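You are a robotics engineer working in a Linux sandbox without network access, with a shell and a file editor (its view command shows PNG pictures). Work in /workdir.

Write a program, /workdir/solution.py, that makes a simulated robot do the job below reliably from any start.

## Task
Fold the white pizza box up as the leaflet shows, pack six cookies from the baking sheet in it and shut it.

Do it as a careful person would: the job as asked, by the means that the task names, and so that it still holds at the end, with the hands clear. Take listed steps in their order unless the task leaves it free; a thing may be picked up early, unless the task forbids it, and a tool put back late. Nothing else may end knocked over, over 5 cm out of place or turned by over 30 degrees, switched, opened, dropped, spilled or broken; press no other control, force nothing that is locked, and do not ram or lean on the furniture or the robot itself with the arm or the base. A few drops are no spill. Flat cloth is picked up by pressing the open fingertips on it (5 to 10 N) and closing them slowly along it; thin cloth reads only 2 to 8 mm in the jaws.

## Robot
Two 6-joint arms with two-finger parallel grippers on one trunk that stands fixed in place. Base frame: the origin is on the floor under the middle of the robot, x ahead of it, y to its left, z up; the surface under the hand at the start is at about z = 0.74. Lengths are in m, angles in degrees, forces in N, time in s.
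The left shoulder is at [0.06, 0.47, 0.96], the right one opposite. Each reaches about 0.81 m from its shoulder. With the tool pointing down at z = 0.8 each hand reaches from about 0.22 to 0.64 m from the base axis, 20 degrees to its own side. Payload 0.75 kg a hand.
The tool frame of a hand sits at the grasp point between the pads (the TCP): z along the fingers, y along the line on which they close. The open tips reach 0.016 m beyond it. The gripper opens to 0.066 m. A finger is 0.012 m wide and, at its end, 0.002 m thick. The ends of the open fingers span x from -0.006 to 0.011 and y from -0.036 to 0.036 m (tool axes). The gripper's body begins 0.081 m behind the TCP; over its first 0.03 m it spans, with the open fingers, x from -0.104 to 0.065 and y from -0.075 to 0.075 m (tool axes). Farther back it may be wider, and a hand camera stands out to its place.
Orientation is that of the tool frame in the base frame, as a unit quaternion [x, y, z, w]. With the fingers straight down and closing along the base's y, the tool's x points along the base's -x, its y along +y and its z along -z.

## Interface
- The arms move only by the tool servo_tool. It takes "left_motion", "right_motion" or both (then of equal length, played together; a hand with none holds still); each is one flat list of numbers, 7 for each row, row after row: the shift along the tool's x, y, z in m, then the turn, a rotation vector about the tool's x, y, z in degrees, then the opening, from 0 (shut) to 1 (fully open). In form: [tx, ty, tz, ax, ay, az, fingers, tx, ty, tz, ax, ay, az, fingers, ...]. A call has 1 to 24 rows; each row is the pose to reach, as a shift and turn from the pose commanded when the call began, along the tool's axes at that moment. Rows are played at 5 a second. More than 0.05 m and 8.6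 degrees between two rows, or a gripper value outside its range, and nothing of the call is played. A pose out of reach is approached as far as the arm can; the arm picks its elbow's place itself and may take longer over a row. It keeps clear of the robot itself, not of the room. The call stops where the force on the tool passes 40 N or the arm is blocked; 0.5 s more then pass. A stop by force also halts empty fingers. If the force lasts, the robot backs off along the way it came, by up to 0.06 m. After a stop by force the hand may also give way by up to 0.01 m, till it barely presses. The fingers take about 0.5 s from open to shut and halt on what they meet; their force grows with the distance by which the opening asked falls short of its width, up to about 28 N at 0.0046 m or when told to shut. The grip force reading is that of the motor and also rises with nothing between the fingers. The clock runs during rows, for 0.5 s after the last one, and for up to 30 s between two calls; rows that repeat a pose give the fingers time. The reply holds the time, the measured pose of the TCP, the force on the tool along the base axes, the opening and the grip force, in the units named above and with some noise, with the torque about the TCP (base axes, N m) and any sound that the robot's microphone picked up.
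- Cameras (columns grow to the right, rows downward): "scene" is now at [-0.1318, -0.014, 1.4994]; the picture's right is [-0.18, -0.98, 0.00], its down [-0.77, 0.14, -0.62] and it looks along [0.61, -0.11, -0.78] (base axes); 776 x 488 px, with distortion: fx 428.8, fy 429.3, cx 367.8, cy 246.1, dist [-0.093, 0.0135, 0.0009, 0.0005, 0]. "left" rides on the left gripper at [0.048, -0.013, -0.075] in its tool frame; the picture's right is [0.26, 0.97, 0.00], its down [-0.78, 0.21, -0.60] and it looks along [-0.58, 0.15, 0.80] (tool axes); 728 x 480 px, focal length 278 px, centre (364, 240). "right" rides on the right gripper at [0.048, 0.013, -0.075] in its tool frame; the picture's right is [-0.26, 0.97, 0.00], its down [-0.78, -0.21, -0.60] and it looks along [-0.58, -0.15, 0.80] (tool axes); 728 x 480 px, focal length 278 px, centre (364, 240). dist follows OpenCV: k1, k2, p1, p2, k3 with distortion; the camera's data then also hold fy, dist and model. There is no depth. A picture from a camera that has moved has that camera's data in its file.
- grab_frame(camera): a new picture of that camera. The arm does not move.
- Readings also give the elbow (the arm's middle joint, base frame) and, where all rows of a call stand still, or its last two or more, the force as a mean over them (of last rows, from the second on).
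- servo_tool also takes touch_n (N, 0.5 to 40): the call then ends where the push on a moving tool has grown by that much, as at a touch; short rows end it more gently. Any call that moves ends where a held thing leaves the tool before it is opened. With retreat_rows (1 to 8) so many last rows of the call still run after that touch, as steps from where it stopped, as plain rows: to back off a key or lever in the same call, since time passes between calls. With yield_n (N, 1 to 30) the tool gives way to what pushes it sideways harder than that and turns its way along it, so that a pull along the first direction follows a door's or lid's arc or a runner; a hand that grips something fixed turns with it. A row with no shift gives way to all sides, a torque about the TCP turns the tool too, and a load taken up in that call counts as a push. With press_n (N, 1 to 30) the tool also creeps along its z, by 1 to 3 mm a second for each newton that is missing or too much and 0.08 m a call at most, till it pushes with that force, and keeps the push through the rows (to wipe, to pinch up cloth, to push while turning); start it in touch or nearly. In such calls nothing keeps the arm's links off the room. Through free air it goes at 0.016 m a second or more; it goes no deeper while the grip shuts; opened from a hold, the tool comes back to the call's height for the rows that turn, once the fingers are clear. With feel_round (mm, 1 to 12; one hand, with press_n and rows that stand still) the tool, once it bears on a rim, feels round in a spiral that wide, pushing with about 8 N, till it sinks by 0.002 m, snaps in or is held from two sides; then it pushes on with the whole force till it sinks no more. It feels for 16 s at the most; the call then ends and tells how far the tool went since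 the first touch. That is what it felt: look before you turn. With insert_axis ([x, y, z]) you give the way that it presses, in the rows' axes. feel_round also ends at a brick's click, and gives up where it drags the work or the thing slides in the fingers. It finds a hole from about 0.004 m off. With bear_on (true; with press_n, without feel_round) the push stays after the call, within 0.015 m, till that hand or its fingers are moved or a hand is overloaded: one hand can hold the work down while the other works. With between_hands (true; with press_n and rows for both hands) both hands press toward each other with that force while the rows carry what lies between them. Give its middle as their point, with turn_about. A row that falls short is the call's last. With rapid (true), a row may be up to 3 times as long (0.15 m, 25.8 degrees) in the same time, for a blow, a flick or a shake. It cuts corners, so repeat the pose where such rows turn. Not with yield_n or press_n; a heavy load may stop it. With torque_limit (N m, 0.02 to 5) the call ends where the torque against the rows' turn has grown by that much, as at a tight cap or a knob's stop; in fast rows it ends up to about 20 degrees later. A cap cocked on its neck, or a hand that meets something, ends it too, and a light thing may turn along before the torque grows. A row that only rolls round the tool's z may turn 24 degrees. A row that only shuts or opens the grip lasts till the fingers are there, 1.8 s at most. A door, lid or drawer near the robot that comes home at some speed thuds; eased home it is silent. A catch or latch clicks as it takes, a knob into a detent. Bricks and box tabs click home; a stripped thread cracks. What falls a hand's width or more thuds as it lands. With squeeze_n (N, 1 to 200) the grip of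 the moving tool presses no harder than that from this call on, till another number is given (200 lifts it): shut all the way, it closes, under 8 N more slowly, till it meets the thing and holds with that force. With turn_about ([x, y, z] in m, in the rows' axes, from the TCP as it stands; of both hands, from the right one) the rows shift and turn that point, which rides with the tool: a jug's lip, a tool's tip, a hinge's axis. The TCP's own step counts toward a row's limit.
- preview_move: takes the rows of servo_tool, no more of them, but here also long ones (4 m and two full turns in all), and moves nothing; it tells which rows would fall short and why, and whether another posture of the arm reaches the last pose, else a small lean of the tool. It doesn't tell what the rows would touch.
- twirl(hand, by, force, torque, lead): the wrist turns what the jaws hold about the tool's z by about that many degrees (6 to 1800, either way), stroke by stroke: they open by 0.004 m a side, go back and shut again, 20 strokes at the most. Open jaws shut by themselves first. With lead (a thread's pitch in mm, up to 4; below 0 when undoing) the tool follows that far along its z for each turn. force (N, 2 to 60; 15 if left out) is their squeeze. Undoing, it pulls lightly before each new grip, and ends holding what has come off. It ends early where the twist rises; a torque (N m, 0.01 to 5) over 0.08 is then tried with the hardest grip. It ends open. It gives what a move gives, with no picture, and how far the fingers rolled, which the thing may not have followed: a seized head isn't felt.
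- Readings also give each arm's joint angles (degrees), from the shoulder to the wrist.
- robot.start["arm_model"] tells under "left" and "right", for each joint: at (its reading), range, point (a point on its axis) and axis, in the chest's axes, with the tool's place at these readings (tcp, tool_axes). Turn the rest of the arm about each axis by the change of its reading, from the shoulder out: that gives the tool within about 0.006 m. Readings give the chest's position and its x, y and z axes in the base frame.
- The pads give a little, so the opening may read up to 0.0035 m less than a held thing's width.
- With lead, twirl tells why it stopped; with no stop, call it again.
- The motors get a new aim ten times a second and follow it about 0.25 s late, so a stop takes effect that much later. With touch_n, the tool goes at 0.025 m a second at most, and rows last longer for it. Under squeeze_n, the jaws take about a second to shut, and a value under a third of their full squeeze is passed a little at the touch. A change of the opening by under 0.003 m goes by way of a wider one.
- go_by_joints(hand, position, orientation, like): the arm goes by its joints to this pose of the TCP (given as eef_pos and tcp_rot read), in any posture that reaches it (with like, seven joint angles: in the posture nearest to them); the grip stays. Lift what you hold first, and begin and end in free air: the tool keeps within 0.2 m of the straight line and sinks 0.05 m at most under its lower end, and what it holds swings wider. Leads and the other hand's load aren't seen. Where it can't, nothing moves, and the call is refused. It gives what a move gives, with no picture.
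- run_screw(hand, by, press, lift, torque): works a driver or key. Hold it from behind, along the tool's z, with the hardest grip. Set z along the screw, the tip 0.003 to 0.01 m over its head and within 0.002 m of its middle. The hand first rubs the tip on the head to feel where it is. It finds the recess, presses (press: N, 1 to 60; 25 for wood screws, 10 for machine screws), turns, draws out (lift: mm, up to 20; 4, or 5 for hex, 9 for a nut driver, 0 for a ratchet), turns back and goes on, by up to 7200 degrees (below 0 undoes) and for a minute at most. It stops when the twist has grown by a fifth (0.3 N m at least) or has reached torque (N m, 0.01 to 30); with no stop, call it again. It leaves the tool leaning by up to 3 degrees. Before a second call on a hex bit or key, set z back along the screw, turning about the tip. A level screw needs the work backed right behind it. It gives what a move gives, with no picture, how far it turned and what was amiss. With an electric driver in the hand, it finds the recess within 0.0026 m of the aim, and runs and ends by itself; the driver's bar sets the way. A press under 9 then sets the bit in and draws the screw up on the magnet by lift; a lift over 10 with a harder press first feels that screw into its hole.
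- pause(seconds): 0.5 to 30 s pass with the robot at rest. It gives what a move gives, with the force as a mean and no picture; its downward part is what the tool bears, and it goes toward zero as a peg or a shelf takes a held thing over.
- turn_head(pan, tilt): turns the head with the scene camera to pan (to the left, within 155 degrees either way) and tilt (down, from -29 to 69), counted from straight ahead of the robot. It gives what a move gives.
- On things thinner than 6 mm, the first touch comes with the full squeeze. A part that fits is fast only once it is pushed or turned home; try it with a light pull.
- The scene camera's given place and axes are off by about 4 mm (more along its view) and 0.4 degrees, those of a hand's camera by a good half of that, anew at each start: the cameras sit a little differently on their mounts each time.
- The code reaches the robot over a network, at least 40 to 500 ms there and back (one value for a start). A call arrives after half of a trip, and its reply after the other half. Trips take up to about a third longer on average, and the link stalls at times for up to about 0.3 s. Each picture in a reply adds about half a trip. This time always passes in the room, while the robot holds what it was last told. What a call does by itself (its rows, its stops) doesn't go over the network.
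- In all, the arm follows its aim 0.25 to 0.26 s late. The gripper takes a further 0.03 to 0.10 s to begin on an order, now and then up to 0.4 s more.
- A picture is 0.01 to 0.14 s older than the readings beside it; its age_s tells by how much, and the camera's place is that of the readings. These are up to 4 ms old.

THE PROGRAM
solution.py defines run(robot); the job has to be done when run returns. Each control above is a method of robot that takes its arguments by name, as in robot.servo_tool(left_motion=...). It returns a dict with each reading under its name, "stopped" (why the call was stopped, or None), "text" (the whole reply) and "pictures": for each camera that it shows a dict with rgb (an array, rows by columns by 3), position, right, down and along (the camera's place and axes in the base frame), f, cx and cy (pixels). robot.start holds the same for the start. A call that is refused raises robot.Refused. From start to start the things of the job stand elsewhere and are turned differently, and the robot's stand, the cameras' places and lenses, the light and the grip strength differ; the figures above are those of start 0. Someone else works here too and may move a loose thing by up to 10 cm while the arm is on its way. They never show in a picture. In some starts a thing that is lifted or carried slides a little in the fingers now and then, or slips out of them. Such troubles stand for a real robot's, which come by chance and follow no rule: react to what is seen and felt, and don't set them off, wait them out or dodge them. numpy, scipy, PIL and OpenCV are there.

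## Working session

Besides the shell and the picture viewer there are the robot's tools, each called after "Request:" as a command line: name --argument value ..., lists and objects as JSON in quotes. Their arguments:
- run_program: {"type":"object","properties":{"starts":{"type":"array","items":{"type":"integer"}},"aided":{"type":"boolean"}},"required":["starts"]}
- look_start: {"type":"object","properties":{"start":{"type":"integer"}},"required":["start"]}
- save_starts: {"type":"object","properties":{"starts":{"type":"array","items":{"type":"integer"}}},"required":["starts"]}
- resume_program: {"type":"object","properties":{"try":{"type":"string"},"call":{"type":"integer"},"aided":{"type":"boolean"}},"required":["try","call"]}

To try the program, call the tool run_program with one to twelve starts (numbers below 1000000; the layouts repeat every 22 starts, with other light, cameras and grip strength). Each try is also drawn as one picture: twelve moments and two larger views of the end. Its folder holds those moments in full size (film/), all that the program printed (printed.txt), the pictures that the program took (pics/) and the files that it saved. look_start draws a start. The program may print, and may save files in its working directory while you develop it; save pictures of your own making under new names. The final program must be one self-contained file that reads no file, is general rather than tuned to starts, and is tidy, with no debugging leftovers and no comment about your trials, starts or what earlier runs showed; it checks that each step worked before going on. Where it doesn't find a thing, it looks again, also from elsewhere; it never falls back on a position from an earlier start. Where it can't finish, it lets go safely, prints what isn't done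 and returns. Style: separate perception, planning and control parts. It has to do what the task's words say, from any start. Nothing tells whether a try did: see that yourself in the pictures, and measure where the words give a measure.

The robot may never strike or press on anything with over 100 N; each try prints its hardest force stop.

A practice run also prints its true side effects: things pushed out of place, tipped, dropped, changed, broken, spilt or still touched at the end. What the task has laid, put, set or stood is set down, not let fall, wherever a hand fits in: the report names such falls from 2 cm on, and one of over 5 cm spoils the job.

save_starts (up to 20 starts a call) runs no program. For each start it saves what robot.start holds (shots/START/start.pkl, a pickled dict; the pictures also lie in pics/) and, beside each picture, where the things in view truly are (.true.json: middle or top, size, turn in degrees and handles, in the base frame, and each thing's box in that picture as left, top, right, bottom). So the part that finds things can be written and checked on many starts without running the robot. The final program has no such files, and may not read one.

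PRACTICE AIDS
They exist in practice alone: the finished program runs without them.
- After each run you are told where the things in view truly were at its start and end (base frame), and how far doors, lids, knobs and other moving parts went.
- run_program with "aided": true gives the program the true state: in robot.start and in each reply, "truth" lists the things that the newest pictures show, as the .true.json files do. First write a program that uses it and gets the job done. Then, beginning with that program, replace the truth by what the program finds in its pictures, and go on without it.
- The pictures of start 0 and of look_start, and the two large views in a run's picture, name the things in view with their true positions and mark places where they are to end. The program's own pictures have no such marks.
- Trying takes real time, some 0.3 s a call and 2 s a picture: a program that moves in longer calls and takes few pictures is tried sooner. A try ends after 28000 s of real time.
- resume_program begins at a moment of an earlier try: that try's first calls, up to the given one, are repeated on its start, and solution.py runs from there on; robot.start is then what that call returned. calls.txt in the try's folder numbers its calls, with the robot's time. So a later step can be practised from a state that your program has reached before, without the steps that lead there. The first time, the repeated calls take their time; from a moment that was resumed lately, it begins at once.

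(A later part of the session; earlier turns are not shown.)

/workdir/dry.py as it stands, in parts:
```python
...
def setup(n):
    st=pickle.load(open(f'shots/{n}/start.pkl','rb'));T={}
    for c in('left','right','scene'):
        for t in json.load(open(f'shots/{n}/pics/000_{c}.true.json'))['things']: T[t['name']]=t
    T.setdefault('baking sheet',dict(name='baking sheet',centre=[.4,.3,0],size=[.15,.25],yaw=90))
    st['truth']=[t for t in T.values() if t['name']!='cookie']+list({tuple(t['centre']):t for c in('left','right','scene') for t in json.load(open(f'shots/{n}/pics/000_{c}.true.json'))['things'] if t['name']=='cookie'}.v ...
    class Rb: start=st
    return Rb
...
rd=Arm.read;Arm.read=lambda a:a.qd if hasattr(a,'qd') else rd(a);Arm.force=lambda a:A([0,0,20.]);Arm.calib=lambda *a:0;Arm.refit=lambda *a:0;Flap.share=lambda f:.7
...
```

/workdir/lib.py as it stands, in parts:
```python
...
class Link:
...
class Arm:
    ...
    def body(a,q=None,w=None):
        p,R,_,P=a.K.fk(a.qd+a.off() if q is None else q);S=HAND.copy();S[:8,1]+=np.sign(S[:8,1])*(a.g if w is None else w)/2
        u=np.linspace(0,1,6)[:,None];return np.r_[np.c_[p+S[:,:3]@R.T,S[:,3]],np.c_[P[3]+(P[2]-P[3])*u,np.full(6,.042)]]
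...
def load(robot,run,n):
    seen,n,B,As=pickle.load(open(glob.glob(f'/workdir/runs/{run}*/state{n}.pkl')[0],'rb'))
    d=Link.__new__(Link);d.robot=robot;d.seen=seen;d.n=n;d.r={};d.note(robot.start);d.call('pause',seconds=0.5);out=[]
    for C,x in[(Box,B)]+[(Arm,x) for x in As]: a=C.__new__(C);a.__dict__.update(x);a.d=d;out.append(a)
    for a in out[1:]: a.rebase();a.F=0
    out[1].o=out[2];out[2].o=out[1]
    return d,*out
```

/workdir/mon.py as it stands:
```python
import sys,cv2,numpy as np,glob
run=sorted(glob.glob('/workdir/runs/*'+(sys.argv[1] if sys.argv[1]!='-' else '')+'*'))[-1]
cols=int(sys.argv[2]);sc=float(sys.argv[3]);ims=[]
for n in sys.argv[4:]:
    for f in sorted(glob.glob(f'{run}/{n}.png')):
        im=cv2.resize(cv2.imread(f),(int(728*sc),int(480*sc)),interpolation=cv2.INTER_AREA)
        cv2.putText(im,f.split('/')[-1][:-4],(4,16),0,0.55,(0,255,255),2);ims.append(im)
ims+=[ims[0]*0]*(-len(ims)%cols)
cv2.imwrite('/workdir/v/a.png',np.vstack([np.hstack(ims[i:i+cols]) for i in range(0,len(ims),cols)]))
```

```bash
cd /workdir; ./lg 055_start0 | sed -n '/#tray/,/sweep/p' | cut -c1-150 | sed -E 's/ ([lr][bf]e|[lr]s|fw|iw|wt)=[0-9]+//g';  ./lg 055_start21 | sed -n '/#cookies/,/#lid/p' | cut -c1-150 | sed -E 's/ ([lr][bf]e|[lr]s|fw|iw|wt)=[0-9]+//g'
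```

```text
248 #tray r F [5 2 -0] w 0.0 20 box[411 -105] -179
254 carried r F [1 0 -2] w 59.9 0 box[374 -108] 180
265 llw 0 t-2.6 z0.1 sh[0.6 0.6] F[23 26] N17 dt-0.2 w59 top 24 w58 r F [-0 -0 26] w 45.7 0 box[376 -108] 180
277 llw 0 t-2.4 z0.1 sh[1.0 0.9] F[22 24 28] N17 dt0.0 w59 top 24 w58 r F [-2 -1 30] w 45.4 0 box[379 -108] -180
288 llw 0 t-2.4 z0.2 sh[0.7 0.7] F[17 22] N17 dt0.0 w60 top 24 w59 r F [3 1 22] w 45.1 0 box[382 -107] -180
302 llw 0 t-3.0 z0.0 sh[1.0 1.0] F[21 21 18 22] N17 dt-0.1 w58 top 24 w57 r F [10 2 20] w 56.2 14 box[385 -108] -179 llw=24
312 llw 6 t-2.7 z0.0 sh[0.9 0.7] F[17 23] N16 dt0.4 w61 top 75 w49 r F [7 2 14] w 43.8 6 box[382 -109] -179 llw=66
322 llw 26 t-2.0 z-0.2 sh[0.1 -0.0] F[19 21] N15 dt0.2 w59 top 107 w34 r F [3 1 14] w 20.0 0 box[378 -108] -179 llw=128
332 wring llw 66 [66 136] (0.055, 1) r F [1 0 1] w 2.3 28 box[389 -109 744] -180 t1 llw=134
336 rest r F [0 -1 -4] w 40.5 0 box[382 -112] -179 llw=80
340 crease llw (0, 0) r F [1 -1 4] w 0.2 22 box[382 -112] -179 llw=78
341 mid r F [2 0 15] w 0.2 22 box[382 -112] -179 llw=103
342 top r F [0 0 5] w 0.2 21 box[386 -113] -177 llw=163
345 rest r F [1 0 -4] w 0.2 22 box[383 -110] -179 llw=95
354 lf 0 t-2.6 z-0.1 sh[0.5 0.7] F[22 26] N17 dt-0.1 w59 top 24 w58 r F [7 -0 22] w 57.5 13 box[384 -116] -179 lf=24 llw=95
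364 lf 7 t-2.3 z-0.3 sh[0.0 -0.0] F[19 22] N16 dt0.1 w58 top 74 w47 r F [4 -1 23] w 46.8 7 box[382 -107] -178 lf=72 llw=95
374 lf 27 t-1.6 z0.1 sh[-0.0 0.0] F[14 20] N15 dt0.1 w59 top 106 w34 r F [4 -3 13] w 19.6 0 box[382 -94] -179 lf=113 llw=95
384 carried r F [-1 0 -3] w 60.1 0 box[421 -107] -180
STOP row 2 right the force on the tool passed i
394 rlw 1 t-2.4 z0.8 sh[1.0 0.9] F[30 26] N17 dt-0.2 w56 top 24 w56 r F [11 2 22] w 54.4 12 box[423 -106] 180 rlw=23 lf=63 llw=95
405 rlw 5 t-2.1 z-1.0 sh[0.1 0.2] F[13 12 17] N14 dt0.4 w63 top 73 w51 r F [6 0 20] w 47.1 8 box[430 -105] -180 rlw=74 lf=63 llw=95
415 rlw 28 t-1.4 z-0.2 sh[-0.0 -0.1] F[19 20] N13 dt0.4 w56 top 108 w30 r F [-1 -1 13] w 18.5 1 box[439 -104] -179 rlw=127 lf=63 llw=95 
424 wring rlw 68 [74 136] (-0.03, -1) r F [-5 -2 2] w 1.8 27 box[440 -101 743] -177 t1 rlw=134 lf=62 llw=95
428 rest r F [3 1 -3] w 39.8 0 box[447 -102] -179 rlw=80 lf=62 llw=95
432 crease rlw (0, 180) r F [0 1 2] w 0.2 21 box[447 -102] -179 rlw=80 lf=62 llw=95
433 mid r F [-3 -1 9] w 0.2 22 box[447 -101] -178 rlw=103 lf=62 llw=95
434 top r F [-2 -0 4] w 0.2 22 box[444 -103] -179 rlw=158 lf=62 llw=95
437 rest r F [-1 0 -4] w 0.2 22 box[447 -101] -177 rlw=92 lf=62 llw=95
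444 carried r F [-0 1 -3] w 60.4 0 box[390 -105] -180
#cookies
451 cookie (25, 20, 0) (40, 0, 0) 1 0 l F [0 1 6] w 48.8 7 box[390 -108] -180 rlw=92
456 set l F [-0 0 1] w 48.8 7 box[390 -108] -180
placed ['[2 9 0]']
464 cookie (20, 0, 0) (35, -45, 0) 0 3 l F [2 -3 -0] w 49.0 7 box[390 -108] -180 rlw=92
469 set l F [3 -5 2] w 49.0 7 box[390 -108] -180
placed ['[5 2 0]']
477 cookie (25, 0, 0) (40, 0, 0) 0 5 l F [4 -3 0] w 48.9 8 box[390 -108] -180 rlw=92
482 set l F [0 -0 2] w 48.9 8 box[390 -108] -180
placed ['[5 1 0]']
490 cookie (5, 0, 0) (20, 0, 0) 0 0 l F [-3 2 0] w 48.8 7 box[390 -108] -180 rlw=92 lf=62
495 set l F [7 -12 -4] w 48.9 7 box[390 -108] -180
placed ['[-1 6 0]']
502 cookie (5, 0, 0) (20, 0, 0) 0 1 l F [1 0 2] w 49.1 8 box[390 -108] -180 rlw=92
507 set l F [5 -8 -2] w 49.0 7 box[390 -108] -180
placed ['[-0 3 0]']
515 cookie (0, 0, 0) (10, 45, 0) 0 1 l F [2 -1 -0] w 49.1 7 box[390 -108] -180 rlw=92
520 set l F [-4 8 2] w 49.1 8 box[390 -108] -180
placed ['[1 0 0]']
#lid
531 anchor l F [2 -2 4] w 0.4 0 box[391 -108] -180
537 lid lifted (45, 1) r F [-4 -5 1] w 0.0 21 box[390 -108] -180
540 lid rest r F [-0 0 -3] w 30.1 0 box[390 -108] -180
STRAIN sweep 177 (22, 90)
#cookies
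454 cookie (15, 0, 0) (30, 0, 0) 0 0 l F [-0 1 1] w 48.4 7 box[346 -100] -179
459 set l F [2 -2 5] w 48.4 8 box[346 -100] -179
placed ['[-2 -3 0]']
467 cookie (15, 0, 0) (30, -45, 0) 0 1 l F [2 -2 1] w 49.0 8 box[346 -100] -179 rlw=95
472 set l F [-5 10 1] w 49.0 8 box[346 -100] -179
placed ['[-2 2 0]']
480 cookie (15, 0, 0) (30, 20, 0) 0 1 l F [-0 -0 -0] w 48.9 8 box[346 -100] -179 rlw=95 lf=62
485 set l F [0 2 0] w 48.6 8 box[346 -100] -179
placed ['[2 -4 0]']
493 cookie (0, 0, 0) (15, 0, 0) 0 0 l F [1 -1 -1] w 42.0 0 box[346 -100] -179 rlw=95
498 set l F [-4 8 2] w 40.6 0 box[346 -100] -179
placed []
506 cookie (0, 0, 0) (15, 20, 0) 0 0 l F [-3 4 2] w 49.2 8 box[346 -100] -179 rlw=95 lf=62
511 set l F [-6 9 1] w 49.2 7 box[346 -100] -179
placed ['[-4 -3 0]']
519 cookie (0, 0, 0) (0, 45, 0) 0 1 l F [2 -2 1] w 48.8 8 box[346 -99] -179 rlw=95 lf=62
524 set l F [4 -10 -3] w 48.8 8 box[346 -99] -179
placed ['[3 -1 0]']
#lid
```

```bash
cd /workdir; grep -h ' shut \| roll l' runs/054_start0/log.txt runs/054_start6/log.txt runs/055_start{0,10,21,7}/log.txt | cut -c1-150; sed -n '225,232p' runs/055_start0/calls.txt | cut -c1-200;  grep -c . runs/055_start0/calls.txt; python3 - <<'E'
import cv2,numpy as np,glob
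fs=['runs/054_start0/p239l.png','runs/054_start0/p241l.png','runs/054_start0/p245l.png','runs/055_start0/p232l.png','runs/055_start10/p248l.png','runs/055_start21/p240l.png']
ims=[cv2.imread(f)[80:400,100:620] for f in fs]
cv2.imwrite('v/a.png',np.vstack([np.hstack(ims[:3]),np.hstack(ims[3:])]))
E
```

```text
233 roll l e [1.7 2.6 -2.0] [0.3 0.4 0.2] F [-4 4 1] w 29.2 0 box[380 -121 741] -180 rs=92 iw=2 wt=3 rbe=88 rfe=90 fw=86 lfe=91
235 roll l e [2.5 -1.6 4.4] [-0.5 -0.4 0.2] F [-3 5 5] w 60.3 0 box[380 -121 741] -180 rs=92 iw=14 wt=27 rfe=90 fw=91 rbe=88 lfe=94
237 roll l e [1.8 -4.7 4.3] [-0.8 -0.0 0.4] F [-1 3 5] w 60.7 2 box[380 -121 741] -180 rs=92 rfe=90 wt=59 iw=25 fw=90 rbe=88 lfe=98
239 roll l e [1.6 -1.1 3.9] [-0.5 -0.2 -0.1] F [-1 4 9] w 47.4 2 box[380 -121 741] -180 rfe=90 rs=92 wt=81 iw=37 fw=81 rbe=88 lfe=89
241 roll l e [-2.6 2.2 -5.8] [0.7 0.0 -0.3] F [-0 3 3] w 27.8 2 box[379 -121 741] -180 rfe=90 rs=92 fw=88 iw=83 wt=77 lfe=90 ls=90
243 roll l e [-6.0 0.3 -5.0] [0.4 0.2 0.0] F [-2 3 -0] w 9.9 13 box[378 -119 742] -179 rfe=90 rs=92 iw=109 fw=90 wt=70 lfe=90 ls=88
245 shut l e [-6.0 0.7 -3.0] [1.1 0.5 -0.0] F [-5 7 1] w 8.4 26 box[378 -119 741] -179 rfe=90 rs=92 iw=110 fw=90 wt=70 lfe=90 ls=88
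235 roll l e [3.6 3.1 -1.7] [0.3 0.2 0.2] F [-4 6 2] w 30.3 0 box[389 -151 741] 180 rbe=89 iw=3 rs=92 wt=4 rfe=90 fw=86 lfe=89
237 roll l e [3.5 -1.8 5.3] [-0.7 -0.5 0.5] F [-3 5 4] w 60.0 0 box[389 -151 741] 180 rbe=89 iw=14 wt=26 rs=92 rfe=90 fw=91 lfe=94
239 roll l e [2.5 -3.9 4.6] [-1.1 -0.0 0.4] F [-0 3 5] w 60.3 2 box[389 -151 741] 180 rfe=90 wt=59 rbe=89 iw=24 fw=90 rs=92 lfe=97
241 roll l e [2.1 -0.2 5.5] [-0.4 -0.3 -0.1] F [-0 4 9] w 48.3 2 box[389 -151 741] 180 rfe=90 wt=85 iw=30 rbe=89 fw=82 rs=92 lfe=89
243 roll l e [-5.3 0.1 -6.4] [0.6 0.1 -0.6] F [2 -2 3] w 27.7 2 box[389 -150 741] -180 rfe=90 iw=78 fw=88 wt=78 rs=92 lfe=89 lbe=84
245 roll l e [-6.5 0.3 -6.1] [0.5 0.5 -0.4] F [-3 5 1] w 11.5 17 box[389 -150 741] -180 rfe=90 iw=104 fw=89 wt=71 rs=92 lfe=90 lbe=84
247 shut l e [-5.1 1.7 -4.0] [1.0 0.6 -0.6] F [-4 4 0] w 8.6 24 box[390 -150 741] -180 rfe=90 iw=110 fw=90 wt=70 rs=92 lfe=90 lbe=84
232 shut l e [0.0 -2.9 6.3] [-0.3 -0.1 -0.0] F [-3 5 11] w 15.9 18 box[400 -120 741] 180 rfe=90 rs=92 wt=95 iw=65 fw=89 lfe=90
248 shut l e [4.1 -3.4 13.5] [-1.0 -0.6 0.3] F [-6 12 22] w 13.1 29 box[380 -130 741] 178 rs=92 rfe=90 wt=98 fw=90 iw=59 rbe=88 lfe=90 ls=90
240 shut l e [5.9 -1.9 6.5] [-1.0 -0.9 0.8] F [6 -5 11] w 16.5 18 box[378 -120 741] -180 rs=92 rfe=90 wt=98 iw=61 fw=89 lfe=90 ls=90
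282 shut l e [4.8 -2.7 11.5] [-1.1 -0.7 0.5] F [4 -3 16] w 12.3 33 box[423 -123 741] 179 rs=92 rfe=90 wt=81 iw=86 fw=89 lfe=90 ls=89
225 437.2 s servo_tool
226 438.4 s servo_tool
227 438.5 s grab_frame
228 441.8 s servo_tool
229 447.2 s servo_tool
230 449.2 s servo_tool
231 451.1 s servo_tool
232 451.1 s grab_frame
581
```

View /workdir/v/a.png

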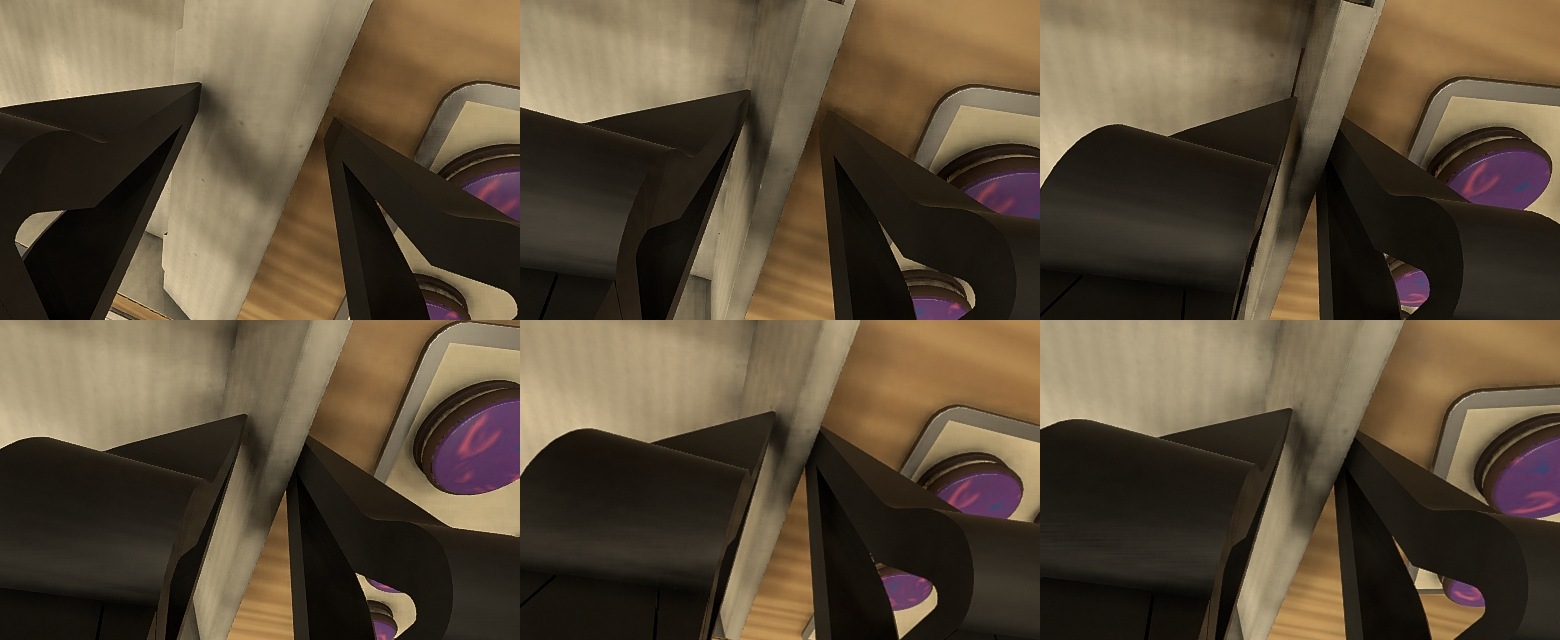

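```bash
cd /workdir; for n in 0 10 21; do sed -n '/#lid/,/sweep/p' runs/055_start$n/log.txt | cut -c1-150 | sed -E 's/ ([lr][bf]e|[lr]s|fw|iw|wt)=[0-9]+//g'; done; cat > t13.py <<'E'
from dry import *
Rb=setup(7);d=Link(Rb);a=Arm(d,'right');l=Arm(d,'left')
for f in('runs/055_start7/p282l','runs/055_start7/p291l','runs/054_start0/p245l','runs/055_start0/p232l','runs/054_start6/p247l'):
    d.r=json.load(open(f+'.json'))['r'];S,T=a.body(rd(a),0.),l.body(rd(l),.01);G=np.linalg.norm(S[:,None,:3]-T[None,:,:3],axis=2)-S[:,None,3]-T[None,:,3];print(f,G.min(),np.unravel_index(G.argmin(),G.shape),rd(a),rd(l))
E
python3 t13.py; python3 mon.py 055_start0 2 .8 p530l p537s p540s p549s
```

```text
#lid
531 anchor l e [-0.8 6.3 -13.1] [1.2 0.6 0.2] F [2 -2 4] w 0.4 0 box[391 -108 741] -180
534 pinch r e [0.1 0.4 -1.1] [-0.1 0.0 -0.2] F [3 2 -2] w 21.6 0 box[390 -108 741] -180 rlw=92
537 lid lifted (45, 1) r e [-1.0 -2.4 2.0] [0.0 -0.1 -0.4] F [-4 -5 1] w 0.0 21 box[390 -108 741] -180
540 lid rest r e [-1.6 -2.8 -0.6] [-0.2 0.1 0.3] F [-0 0 -3] w 30.1 0 box[390 -108 741] -180
STRAIN sweep 177 (22, 90)
#lid
545 anchor l e [-0.1 5.4 -11.6] [1.3 0.8 0.1] F [-2 2 6] w 0.1 9 box[363 -104 741] 179 llw=94
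549 pinch r e [2.1 1.2 -0.1] [0.4 -0.2 0.2] F [-0 -0 -3] w 19.1 0 box[363 -104 741] 179 rlw=94 lf=62
552 lid lifted (45, 1) r e [2.0 -1.0 1.9] [-0.2 -0.3 -0.2] F [-2 -4 -0] w 0.0 19 box[363 -104 741] 179
555 lid rest r e [-1.4 -1.0 -0.8] [-0.2 -0.3 -0.1] F [0 0 -2] w 30.0 0 box[363 -104 741] 179
STRAIN sweep 177 (22, 90)
#lid
535 anchor l e [-1.1 5.4 -9.1] [1.4 0.2 -0.5] F [-1 -0 5] w 0.0 11 box[347 -99 741] -180
539 pinch r e [-1.1 -1.4 0.0] [-0.0 0.5 -0.2] F [1 1 -3] w 12.3 0 box[347 -99 741] -180 rlw=95 lf=62
542 lid lifted (45, 1) r e [2.7 -3.6 0.9] [0.0 -0.4 -1.0] F [-2 -7 -0] w 2.4 9 box[361 19 760] 176 t9 rlw=86 l=14 bw=20 lf=6
545 lid rest r e [2.1 -5.0 -0.1] [-0.4 -0.2 -0.3] F [0 0 -2] w 30.4 0 box[336 -60 741] -177 rlw=90
549 sweep (38, 90) 61 r e [-0.4 -0.8 -0.8] [0.2 0.3 -0.0] F [0 -0 -4] w 0.1 8 box[336 -60 741] -177 llw=96
runs/055_start7/p282l -0.00966723692663684 (np.int64(15), np.int64(8)) [ 42.1613  27.095  114.1891  33.4072  32.0454 -71.43  ] [59.5373 63.2115 37.2574 -6.713  77.7264 56.6118]
runs/055_start7/p291l -0.007697617027850455 (np.int64(15), np.int64(8)) [ 42.2619  28.1669 114.5898  33.2705  31.9335 -71.5396] [60.4749 65.1138 36.6796 -6.7695 78.7301 56.7758]
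runs/054_start0/p245l 0.004517416764462809 (np.int64(15), np.int64(8)) [ 46.4715  23.2752 121.3761  37.348   28.6741 -74.8216] [63.0068 55.8026 55.1549 -2.7404 68.7406 61.8169]
runs/055_start0/p232l -0.0012729512189171635 (np.int64(15), np.int64(8)) [ 44.4752  24.8028 118.393   36.1287  29.6134 -74.0508] [60.7378 57.4679 49.8821 -2.6403 70.8016 59.1574]
runs/054_start6/p247l 0.05706379426418889 (np.int64(12), np.int64(8)) [ 32.7952  19.9208 131.6428  64.1684  28.1622  73.2953] [61.1649 65.9815 33.9604  2.6249 81.0438 62.9109]
```

View /workdir/v/a.png

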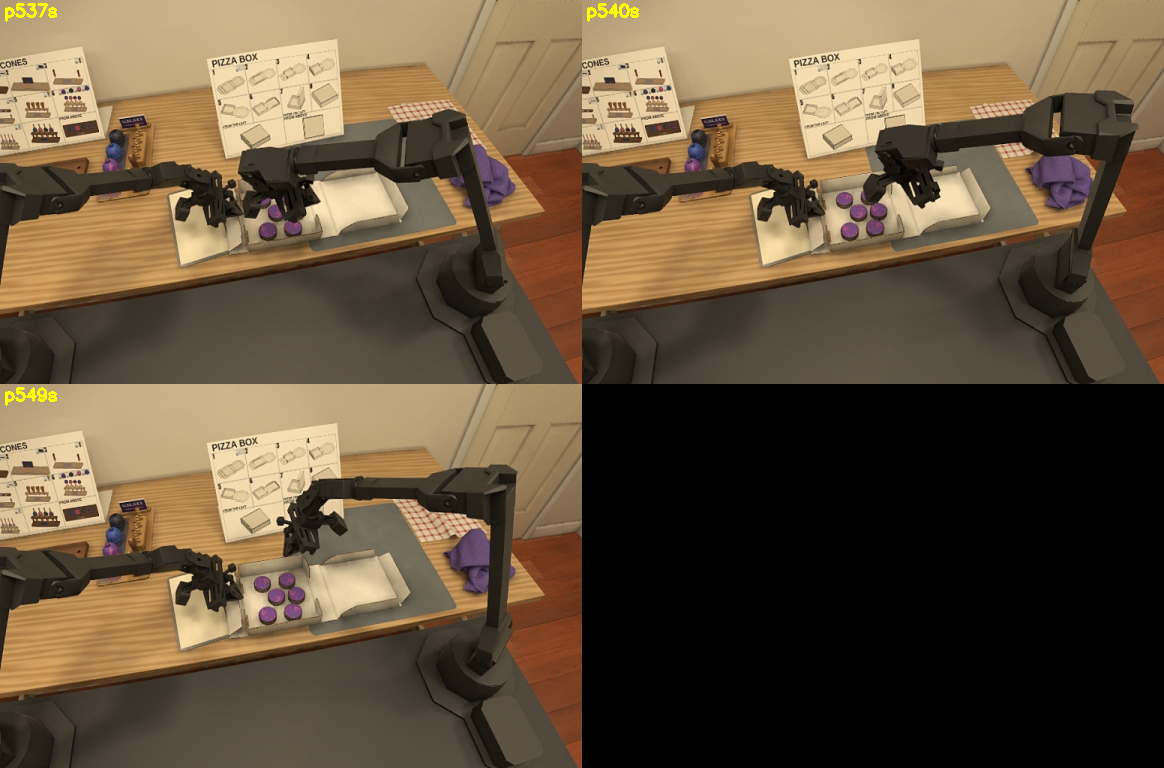

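```bash
cd /workdir; grep -H ' top 24 ' runs/04[7-9]*/log.txt runs/05*/log.txt | sed -E 's/runs\/([0-9]+)_start([0-9]+)\/log.txt:[0-9]+/\1.\2/; s/ top 24 w[0-9]+ r//; s/box.*//; s/ N17//' | awk '{ok=($(NF-1)>50)?"ok  ":"MISS"; print ok,$0}' | sort -k3,3 -k1,1 | cut -c1-150 | awk '{c[$1 $3]++; if($1=="MISS"||c[$1 $3]<=7)print} END{for(k in c)print k,c[k]}'
```

```text
MISS 047.13 lf 0 t-2.0 sh[0.9] F[24] N9 dt0.2 w46 e [5.5 -0.7 -1.7] [-0.3 -0.1 -0.5] F [4 -4 7] w 45.6 0 
MISS 047.13 lf 0 t-2.0 sh[1.0 1.0] F[17 22 22 23 24] N12 dt-0.1 w48 e [8.3 -1.1 -1.8] [-0.7 -0.3 -0.8] F [4 -1 6] w 45.9 0 
MISS 047.13 lf 0 t-2.3 sh[0.9 1.0] F[29 27 26 19 23] N8 dt-0.3 w47 e [12.3 2.3 -2.1] [-0.2 -0.6 -1.5] F [4 -2 11] w 44.9 0 
MISS 047.13 lf 0 t-2.4 sh[0.6 0.6] F[9 16 22] N15 dt-0.4 w56 e [13.4 -0.2 -0.8] [-0.8 -0.3 -1.2] F [6 -3 16] w 48.9 10 
ok   055.0 lf 0 t-2.6 z-0.1 sh[0.5 0.7] F[22 26] dt-0.1 w59 e [9.1 -2.4 -0.5] [-0.6 -0.1 -0.4] F [7 -0 22] w 57.5 13 
ok   055.10 lf 0 t-2.6 z-0.3 sh[0.9 0.7] F[25 26] dt-0.4 w59 e [9.4 -1.8 -0.1] [-0.7 -0.7 -0.7] F [7 -6 28] w 56.1 12 
ok   055.21 lf 0 t-2.8 z-0.3 sh[0.4 0.6] F[19 26] dt-0.3 w58 e [11.3 -0.6 -0.3] [-0.2 -0.6 -0.9] F [6 -4 27] w 55.6 12 
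MISS 055.0 llw 0 t-2.4 z0.1 sh[1.0 0.9] F[22 24 28] dt0.0 w59 e [-0.0 -1.3 -2.8] [-0.1 1.0 -0.1] F [-2 -1 30] w 45.4 0 
MISS 055.0 llw 0 t-2.4 z0.2 sh[0.7 0.7] F[17 22] dt0.0 w60 e [-1.0 -1.6 -2.6] [-0.1 0.6 0.0] F [3 1 22] w 45.1 0 
MISS 055.0 llw 0 t-2.6 z0.1 sh[0.6 0.6] F[23 26] dt-0.2 w59 e [-0.2 -0.8 -2.3] [-0.3 0.2 -0.1] F [-0 -0 26] w 45.7 0 
MISS 055.10 llw 0 t-2.6 z0.1 sh[0.7 0.7] F[19 22] dt-0.1 w60 e [-0.7 0.6 -1.8] [0.1 0.1 0.2] F [3 2 23] w 45.2 0 
MISS 055.10 llw 0 t-2.6 z0.3 sh[0.9 0.8] F[18 25] dt0.1 w59 e [1.4 -0.8 -2.4] [-0.0 0.4 -0.1] F [1 0 26] w 45.9 0 
MISS 055.10 llw 0 t-2.7 z0.1 sh[1.1 0.8] F[20 20 21] dt0.1 w60 e [1.1 -0.3 -2.0] [-0.2 0.1 0.1] F [-3 -1 29] w 45.1 0 
MISS 055.21 llw -0 t-3.0 z0.4 sh[0.9 0.9] F[20 23] dt-0.0 w58 e [2.7 -1.9 -2.2] [-0.2 0.3 0.0] F [3 1 24] w 44.1 0 
MISS 055.21 llw 0 t-3.0 z-0.2 sh[0.1 0.7] F[22 19] dt-0.0 w60 e [0.6 -1.4 -1.9] [-0.2 -0.0 -0.2] F [0 -1 27] w 45.2 0 
MISS 055.7 llw 1 t-2.4 z2.6 sh[1.0 0.9] F[22 22 22] dt-0.2 w45 e [3.2 -3.8 -3.8] [0.1 -0.3 0.0] F [9 3 16] w 43.7 0 
ok   047.13 llw 0 t-2.6 sh[0.9] F[21] N15 dt-0.0 w52 e [7.4 -1.9 -0.0] [0.1 -0.7 -0.5] F [9 2 16] w 50.5 11 
ok   055.0 llw 0 t-3.0 z0.0 sh[1.0 1.0] F[21 21 18 22] dt-0.1 w58 e [7.8 -1.4 -0.3] [0.1 -0.8 -0.1] F [10 2 20] w 56.2 14 
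ok   055.10 llw 0 t-2.7 z0.3 sh[0.9 0.9] F[21 23] dt0.2 w56 e [6.5 -0.8 -0.4] [-0.0 -0.5 -0.4] F [9 2 24] w 54.4 12 
ok   055.21 llw 0 t-3.2 z0.3 sh[0.5 0.9] F[16 21 17] dt-0.0 w57 e [6.3 -1.8 -0.5] [0.0 -0.8 -0.2] F [10 3 19] w 55.6 12 
MISS 047.13 ls 0 t-2.6 sh[0.9] F[20] N15 dt0.2 w59 e [2.2 0.2 -1.4] [0.2 -0.0 -0.7] F [5 1 17] w 44.6 0 
MISS 047.13 ls 1 t-2.4 sh[1.1 0.6] F[18 22 23 22 25] N16 dt0.1 w57 e [3.8 -0.1 -1.6] [0.5 -0.5 -0.3] F [7 2 16] w 44.4 0 
MISS 047.13 ls 2 t-2.6 sh[0.9 0.9] F[16 17 21] N21 dt0.0 w58 e [3.8 -1.5 -0.8] [0.0 -0.5 -0.3] F [6 1 21] w 44.9 0 
MISS 050.7 ls 0 t-2.3 z0.2 sh[1.0 0.9] F[21 22] dt0.0 w58 e [2.1 -1.6 -2.3] [-0.1 0.3 -0.1] F [3 2 25] w 44.8 0 
MISS 050.7 ls 0 t-2.3 z0.4 sh[1.0 0.8] F[19 22 22 24] dt-0.1 w57 e [2.5 -1.6 -2.5] [-0.1 0.5 -0.2] F [5 1 23] w 44.5 0 
MISS 050.7 ls 0 t-2.4 z0.1 sh[1.1 0.9] F[20 20 21] dt-0.1 w60 e [-0.8 -2.7 -2.9] [-0.7 0.7 -0.1] F [-0 0 27] w 44.9 0 
MISS 055.7 ls 1 t-2.7 z0.0 sh[1.0 0.8] F[19 19 22] dt-0.1 w62 e [-3.0 -1.4 -2.7] [-0.3 0.2 0.5] F [-5 -3 27] w 46.3 0 
ok   048.0 ls 0 t-3.2 z-0.2 sh[0.5 0.7] F[17 18 18] dt-0.2 w59 e [5.8 -3.1 -0.2] [0.1 -0.4 -0.2] F [9 4 22] w 57.5 12 
ok   048.13 ls 0 t-2.9 z-0.3 sh[0.4 0.8] F[18 18] dt-0.2 w59 e [5.5 -0.1 -0.3] [0.2 -0.7 -0.1] F [11 4 25] w 56.4 12 
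ok   048.6 ls 0 t-2.6 z-0.1 sh[0.4 0.9] F[20 21 20] dt-0.1 w58 e [5.1 -2.2 -0.2] [0.4 -0.6 0.0] F [6 3 25] w 56.9 13 
ok   049.0 ls 0 t-2.9 z0.1 sh[0.3 0.8] F[18 21] dt0.1 w60 e [6.3 -2.0 -0.8] [0.0 -0.3 -0.5] F [7 2 26] w 58.6 12 
ok   049.6 ls 0 t-3.1 z-0.3 sh[0.3 0.6] F[18 18 20 19] dt-0.1 w57 e [6.0 -3.2 -0.1] [0.5 -0.8 0.3] F [10 4 22] w 54.6 13 
ok   050.0 ls 0 t-2.8 z0.0 sh[0.4 0.7] F[20 20] dt-0.1 w59 e [7.1 -2.0 -0.5] [0.1 -0.4 -0.2] F [9 2 27] w 57.4 13 
ok   050.19 ls 0 t-2.8 z0.4 sh[1.0 0.7] F[20 20 22] dt0.1 w60 e [5.8 -1.2 -0.5] [0.1 -0.7 -0.0] F [7 3 25] w 58.4 16 
ok   047.13 rlw 1 t-2.6 sh[1.0 0.8] F[23 20 21 19] N12 dt-0.4 w53 e [6.2 1.6 0.2] [0.3 -0.7 0.4] F [10 4 22] w 51.6 17 
ok   055.0 rlw 1 t-2.4 z0.8 sh[1.0 0.9] F[30 26] dt-0.2 w56 e [7.2 -0.2 -0.9] [0.3 -0.7 0.1] F [11 2 22] w 54.4 12 
ok   055.10 rlw 1 t-2.6 z0.3 sh[0.7 0.8] F[20 29] dt-0.1 w61 e [7.4 0.7 -0.3] [0.5 -1.2 0.1] F [9 4 28] w 58.7 13 
ok   055.21 rlw 1 t-3.0 z0.3 sh[0.0 0.6] F[23 24 19 30] N14 dt-0.1 w64 e [3.6 0.3 -0.7] [0.1 -0.6 0.5] F [8 1 22] w 58.6 11 
MISS 048.13 rs 0 t-3.2 z0.0 sh[0.9 0.8] F[18 23] N14 dt-0.2 w56 e [4.1 1.4 -1.8] [0.8 -0.7 0.4] F [4 3 19] w 45.1 0 
ok   047.13 rs 0 t-2.8 sh[0.4 0.8] F[20 17 30 25 21] N15 dt-0.4 w55 e [12.4 -1.1 -8.6] [0.6 18.1 0.6] F [-1 -1 0] w 60.2 0 
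ok   047.13 rs 1 t-3.0 sh[0.5 0.6] F[22 25] N12 dt-0.3 w56 e [8.1 -1.8 -1.1] [0.7 -0.7 0.9] F [9 6 20] w 50.1 12 
ok   048.0 rs 0 t-2.7 z0.2 sh[1.0 0.8] F[20 29 20] dt-0.2 w58 e [7.0 0.6 0.1] [0.2 -1.2 0.4] F [10 3 26] w 57.3 14 
ok   048.13 rs 1 t-2.8 z0.4 sh[1.0 0.8] F[28 21 18] N14 dt-0.1 w57 e [8.0 3.0 -0.7] [1.4 -1.1 0.8] F [9 7 27] w 55.5 14 
ok   049.0 rs 0 t-2.7 z0.4 sh[1.0 0.7] F[20 30 27 20] N14 dt-0.1 w60 e [6.5 0.8 -0.2] [0.7 -1.6 0.1] F [12 3 27] w 57.8 14 
ok   049.6 rs 1 t-2.8 z1.4 sh[1.0 0.9] F[26 33 25] dt0.1 w61 e [5.4 0.1 -1.5] [0.7 -1.0 0.2] F [9 4 26] w 59.4 13 
ok   050.0 rs 0 t-2.7 z0.3 sh[1.1 0.9] F[19 25 29 24] dt0.0 w59 e [8.9 0.3 0.1] [0.2 -1.4 0.3] F [12 2 29] w 57.2 11 
okrs 26
okrlw 4
MISSllw 9
MISSls 7
MISSlf 4
okls 24
oklf 3
MISSrs 1
okllw 4
```

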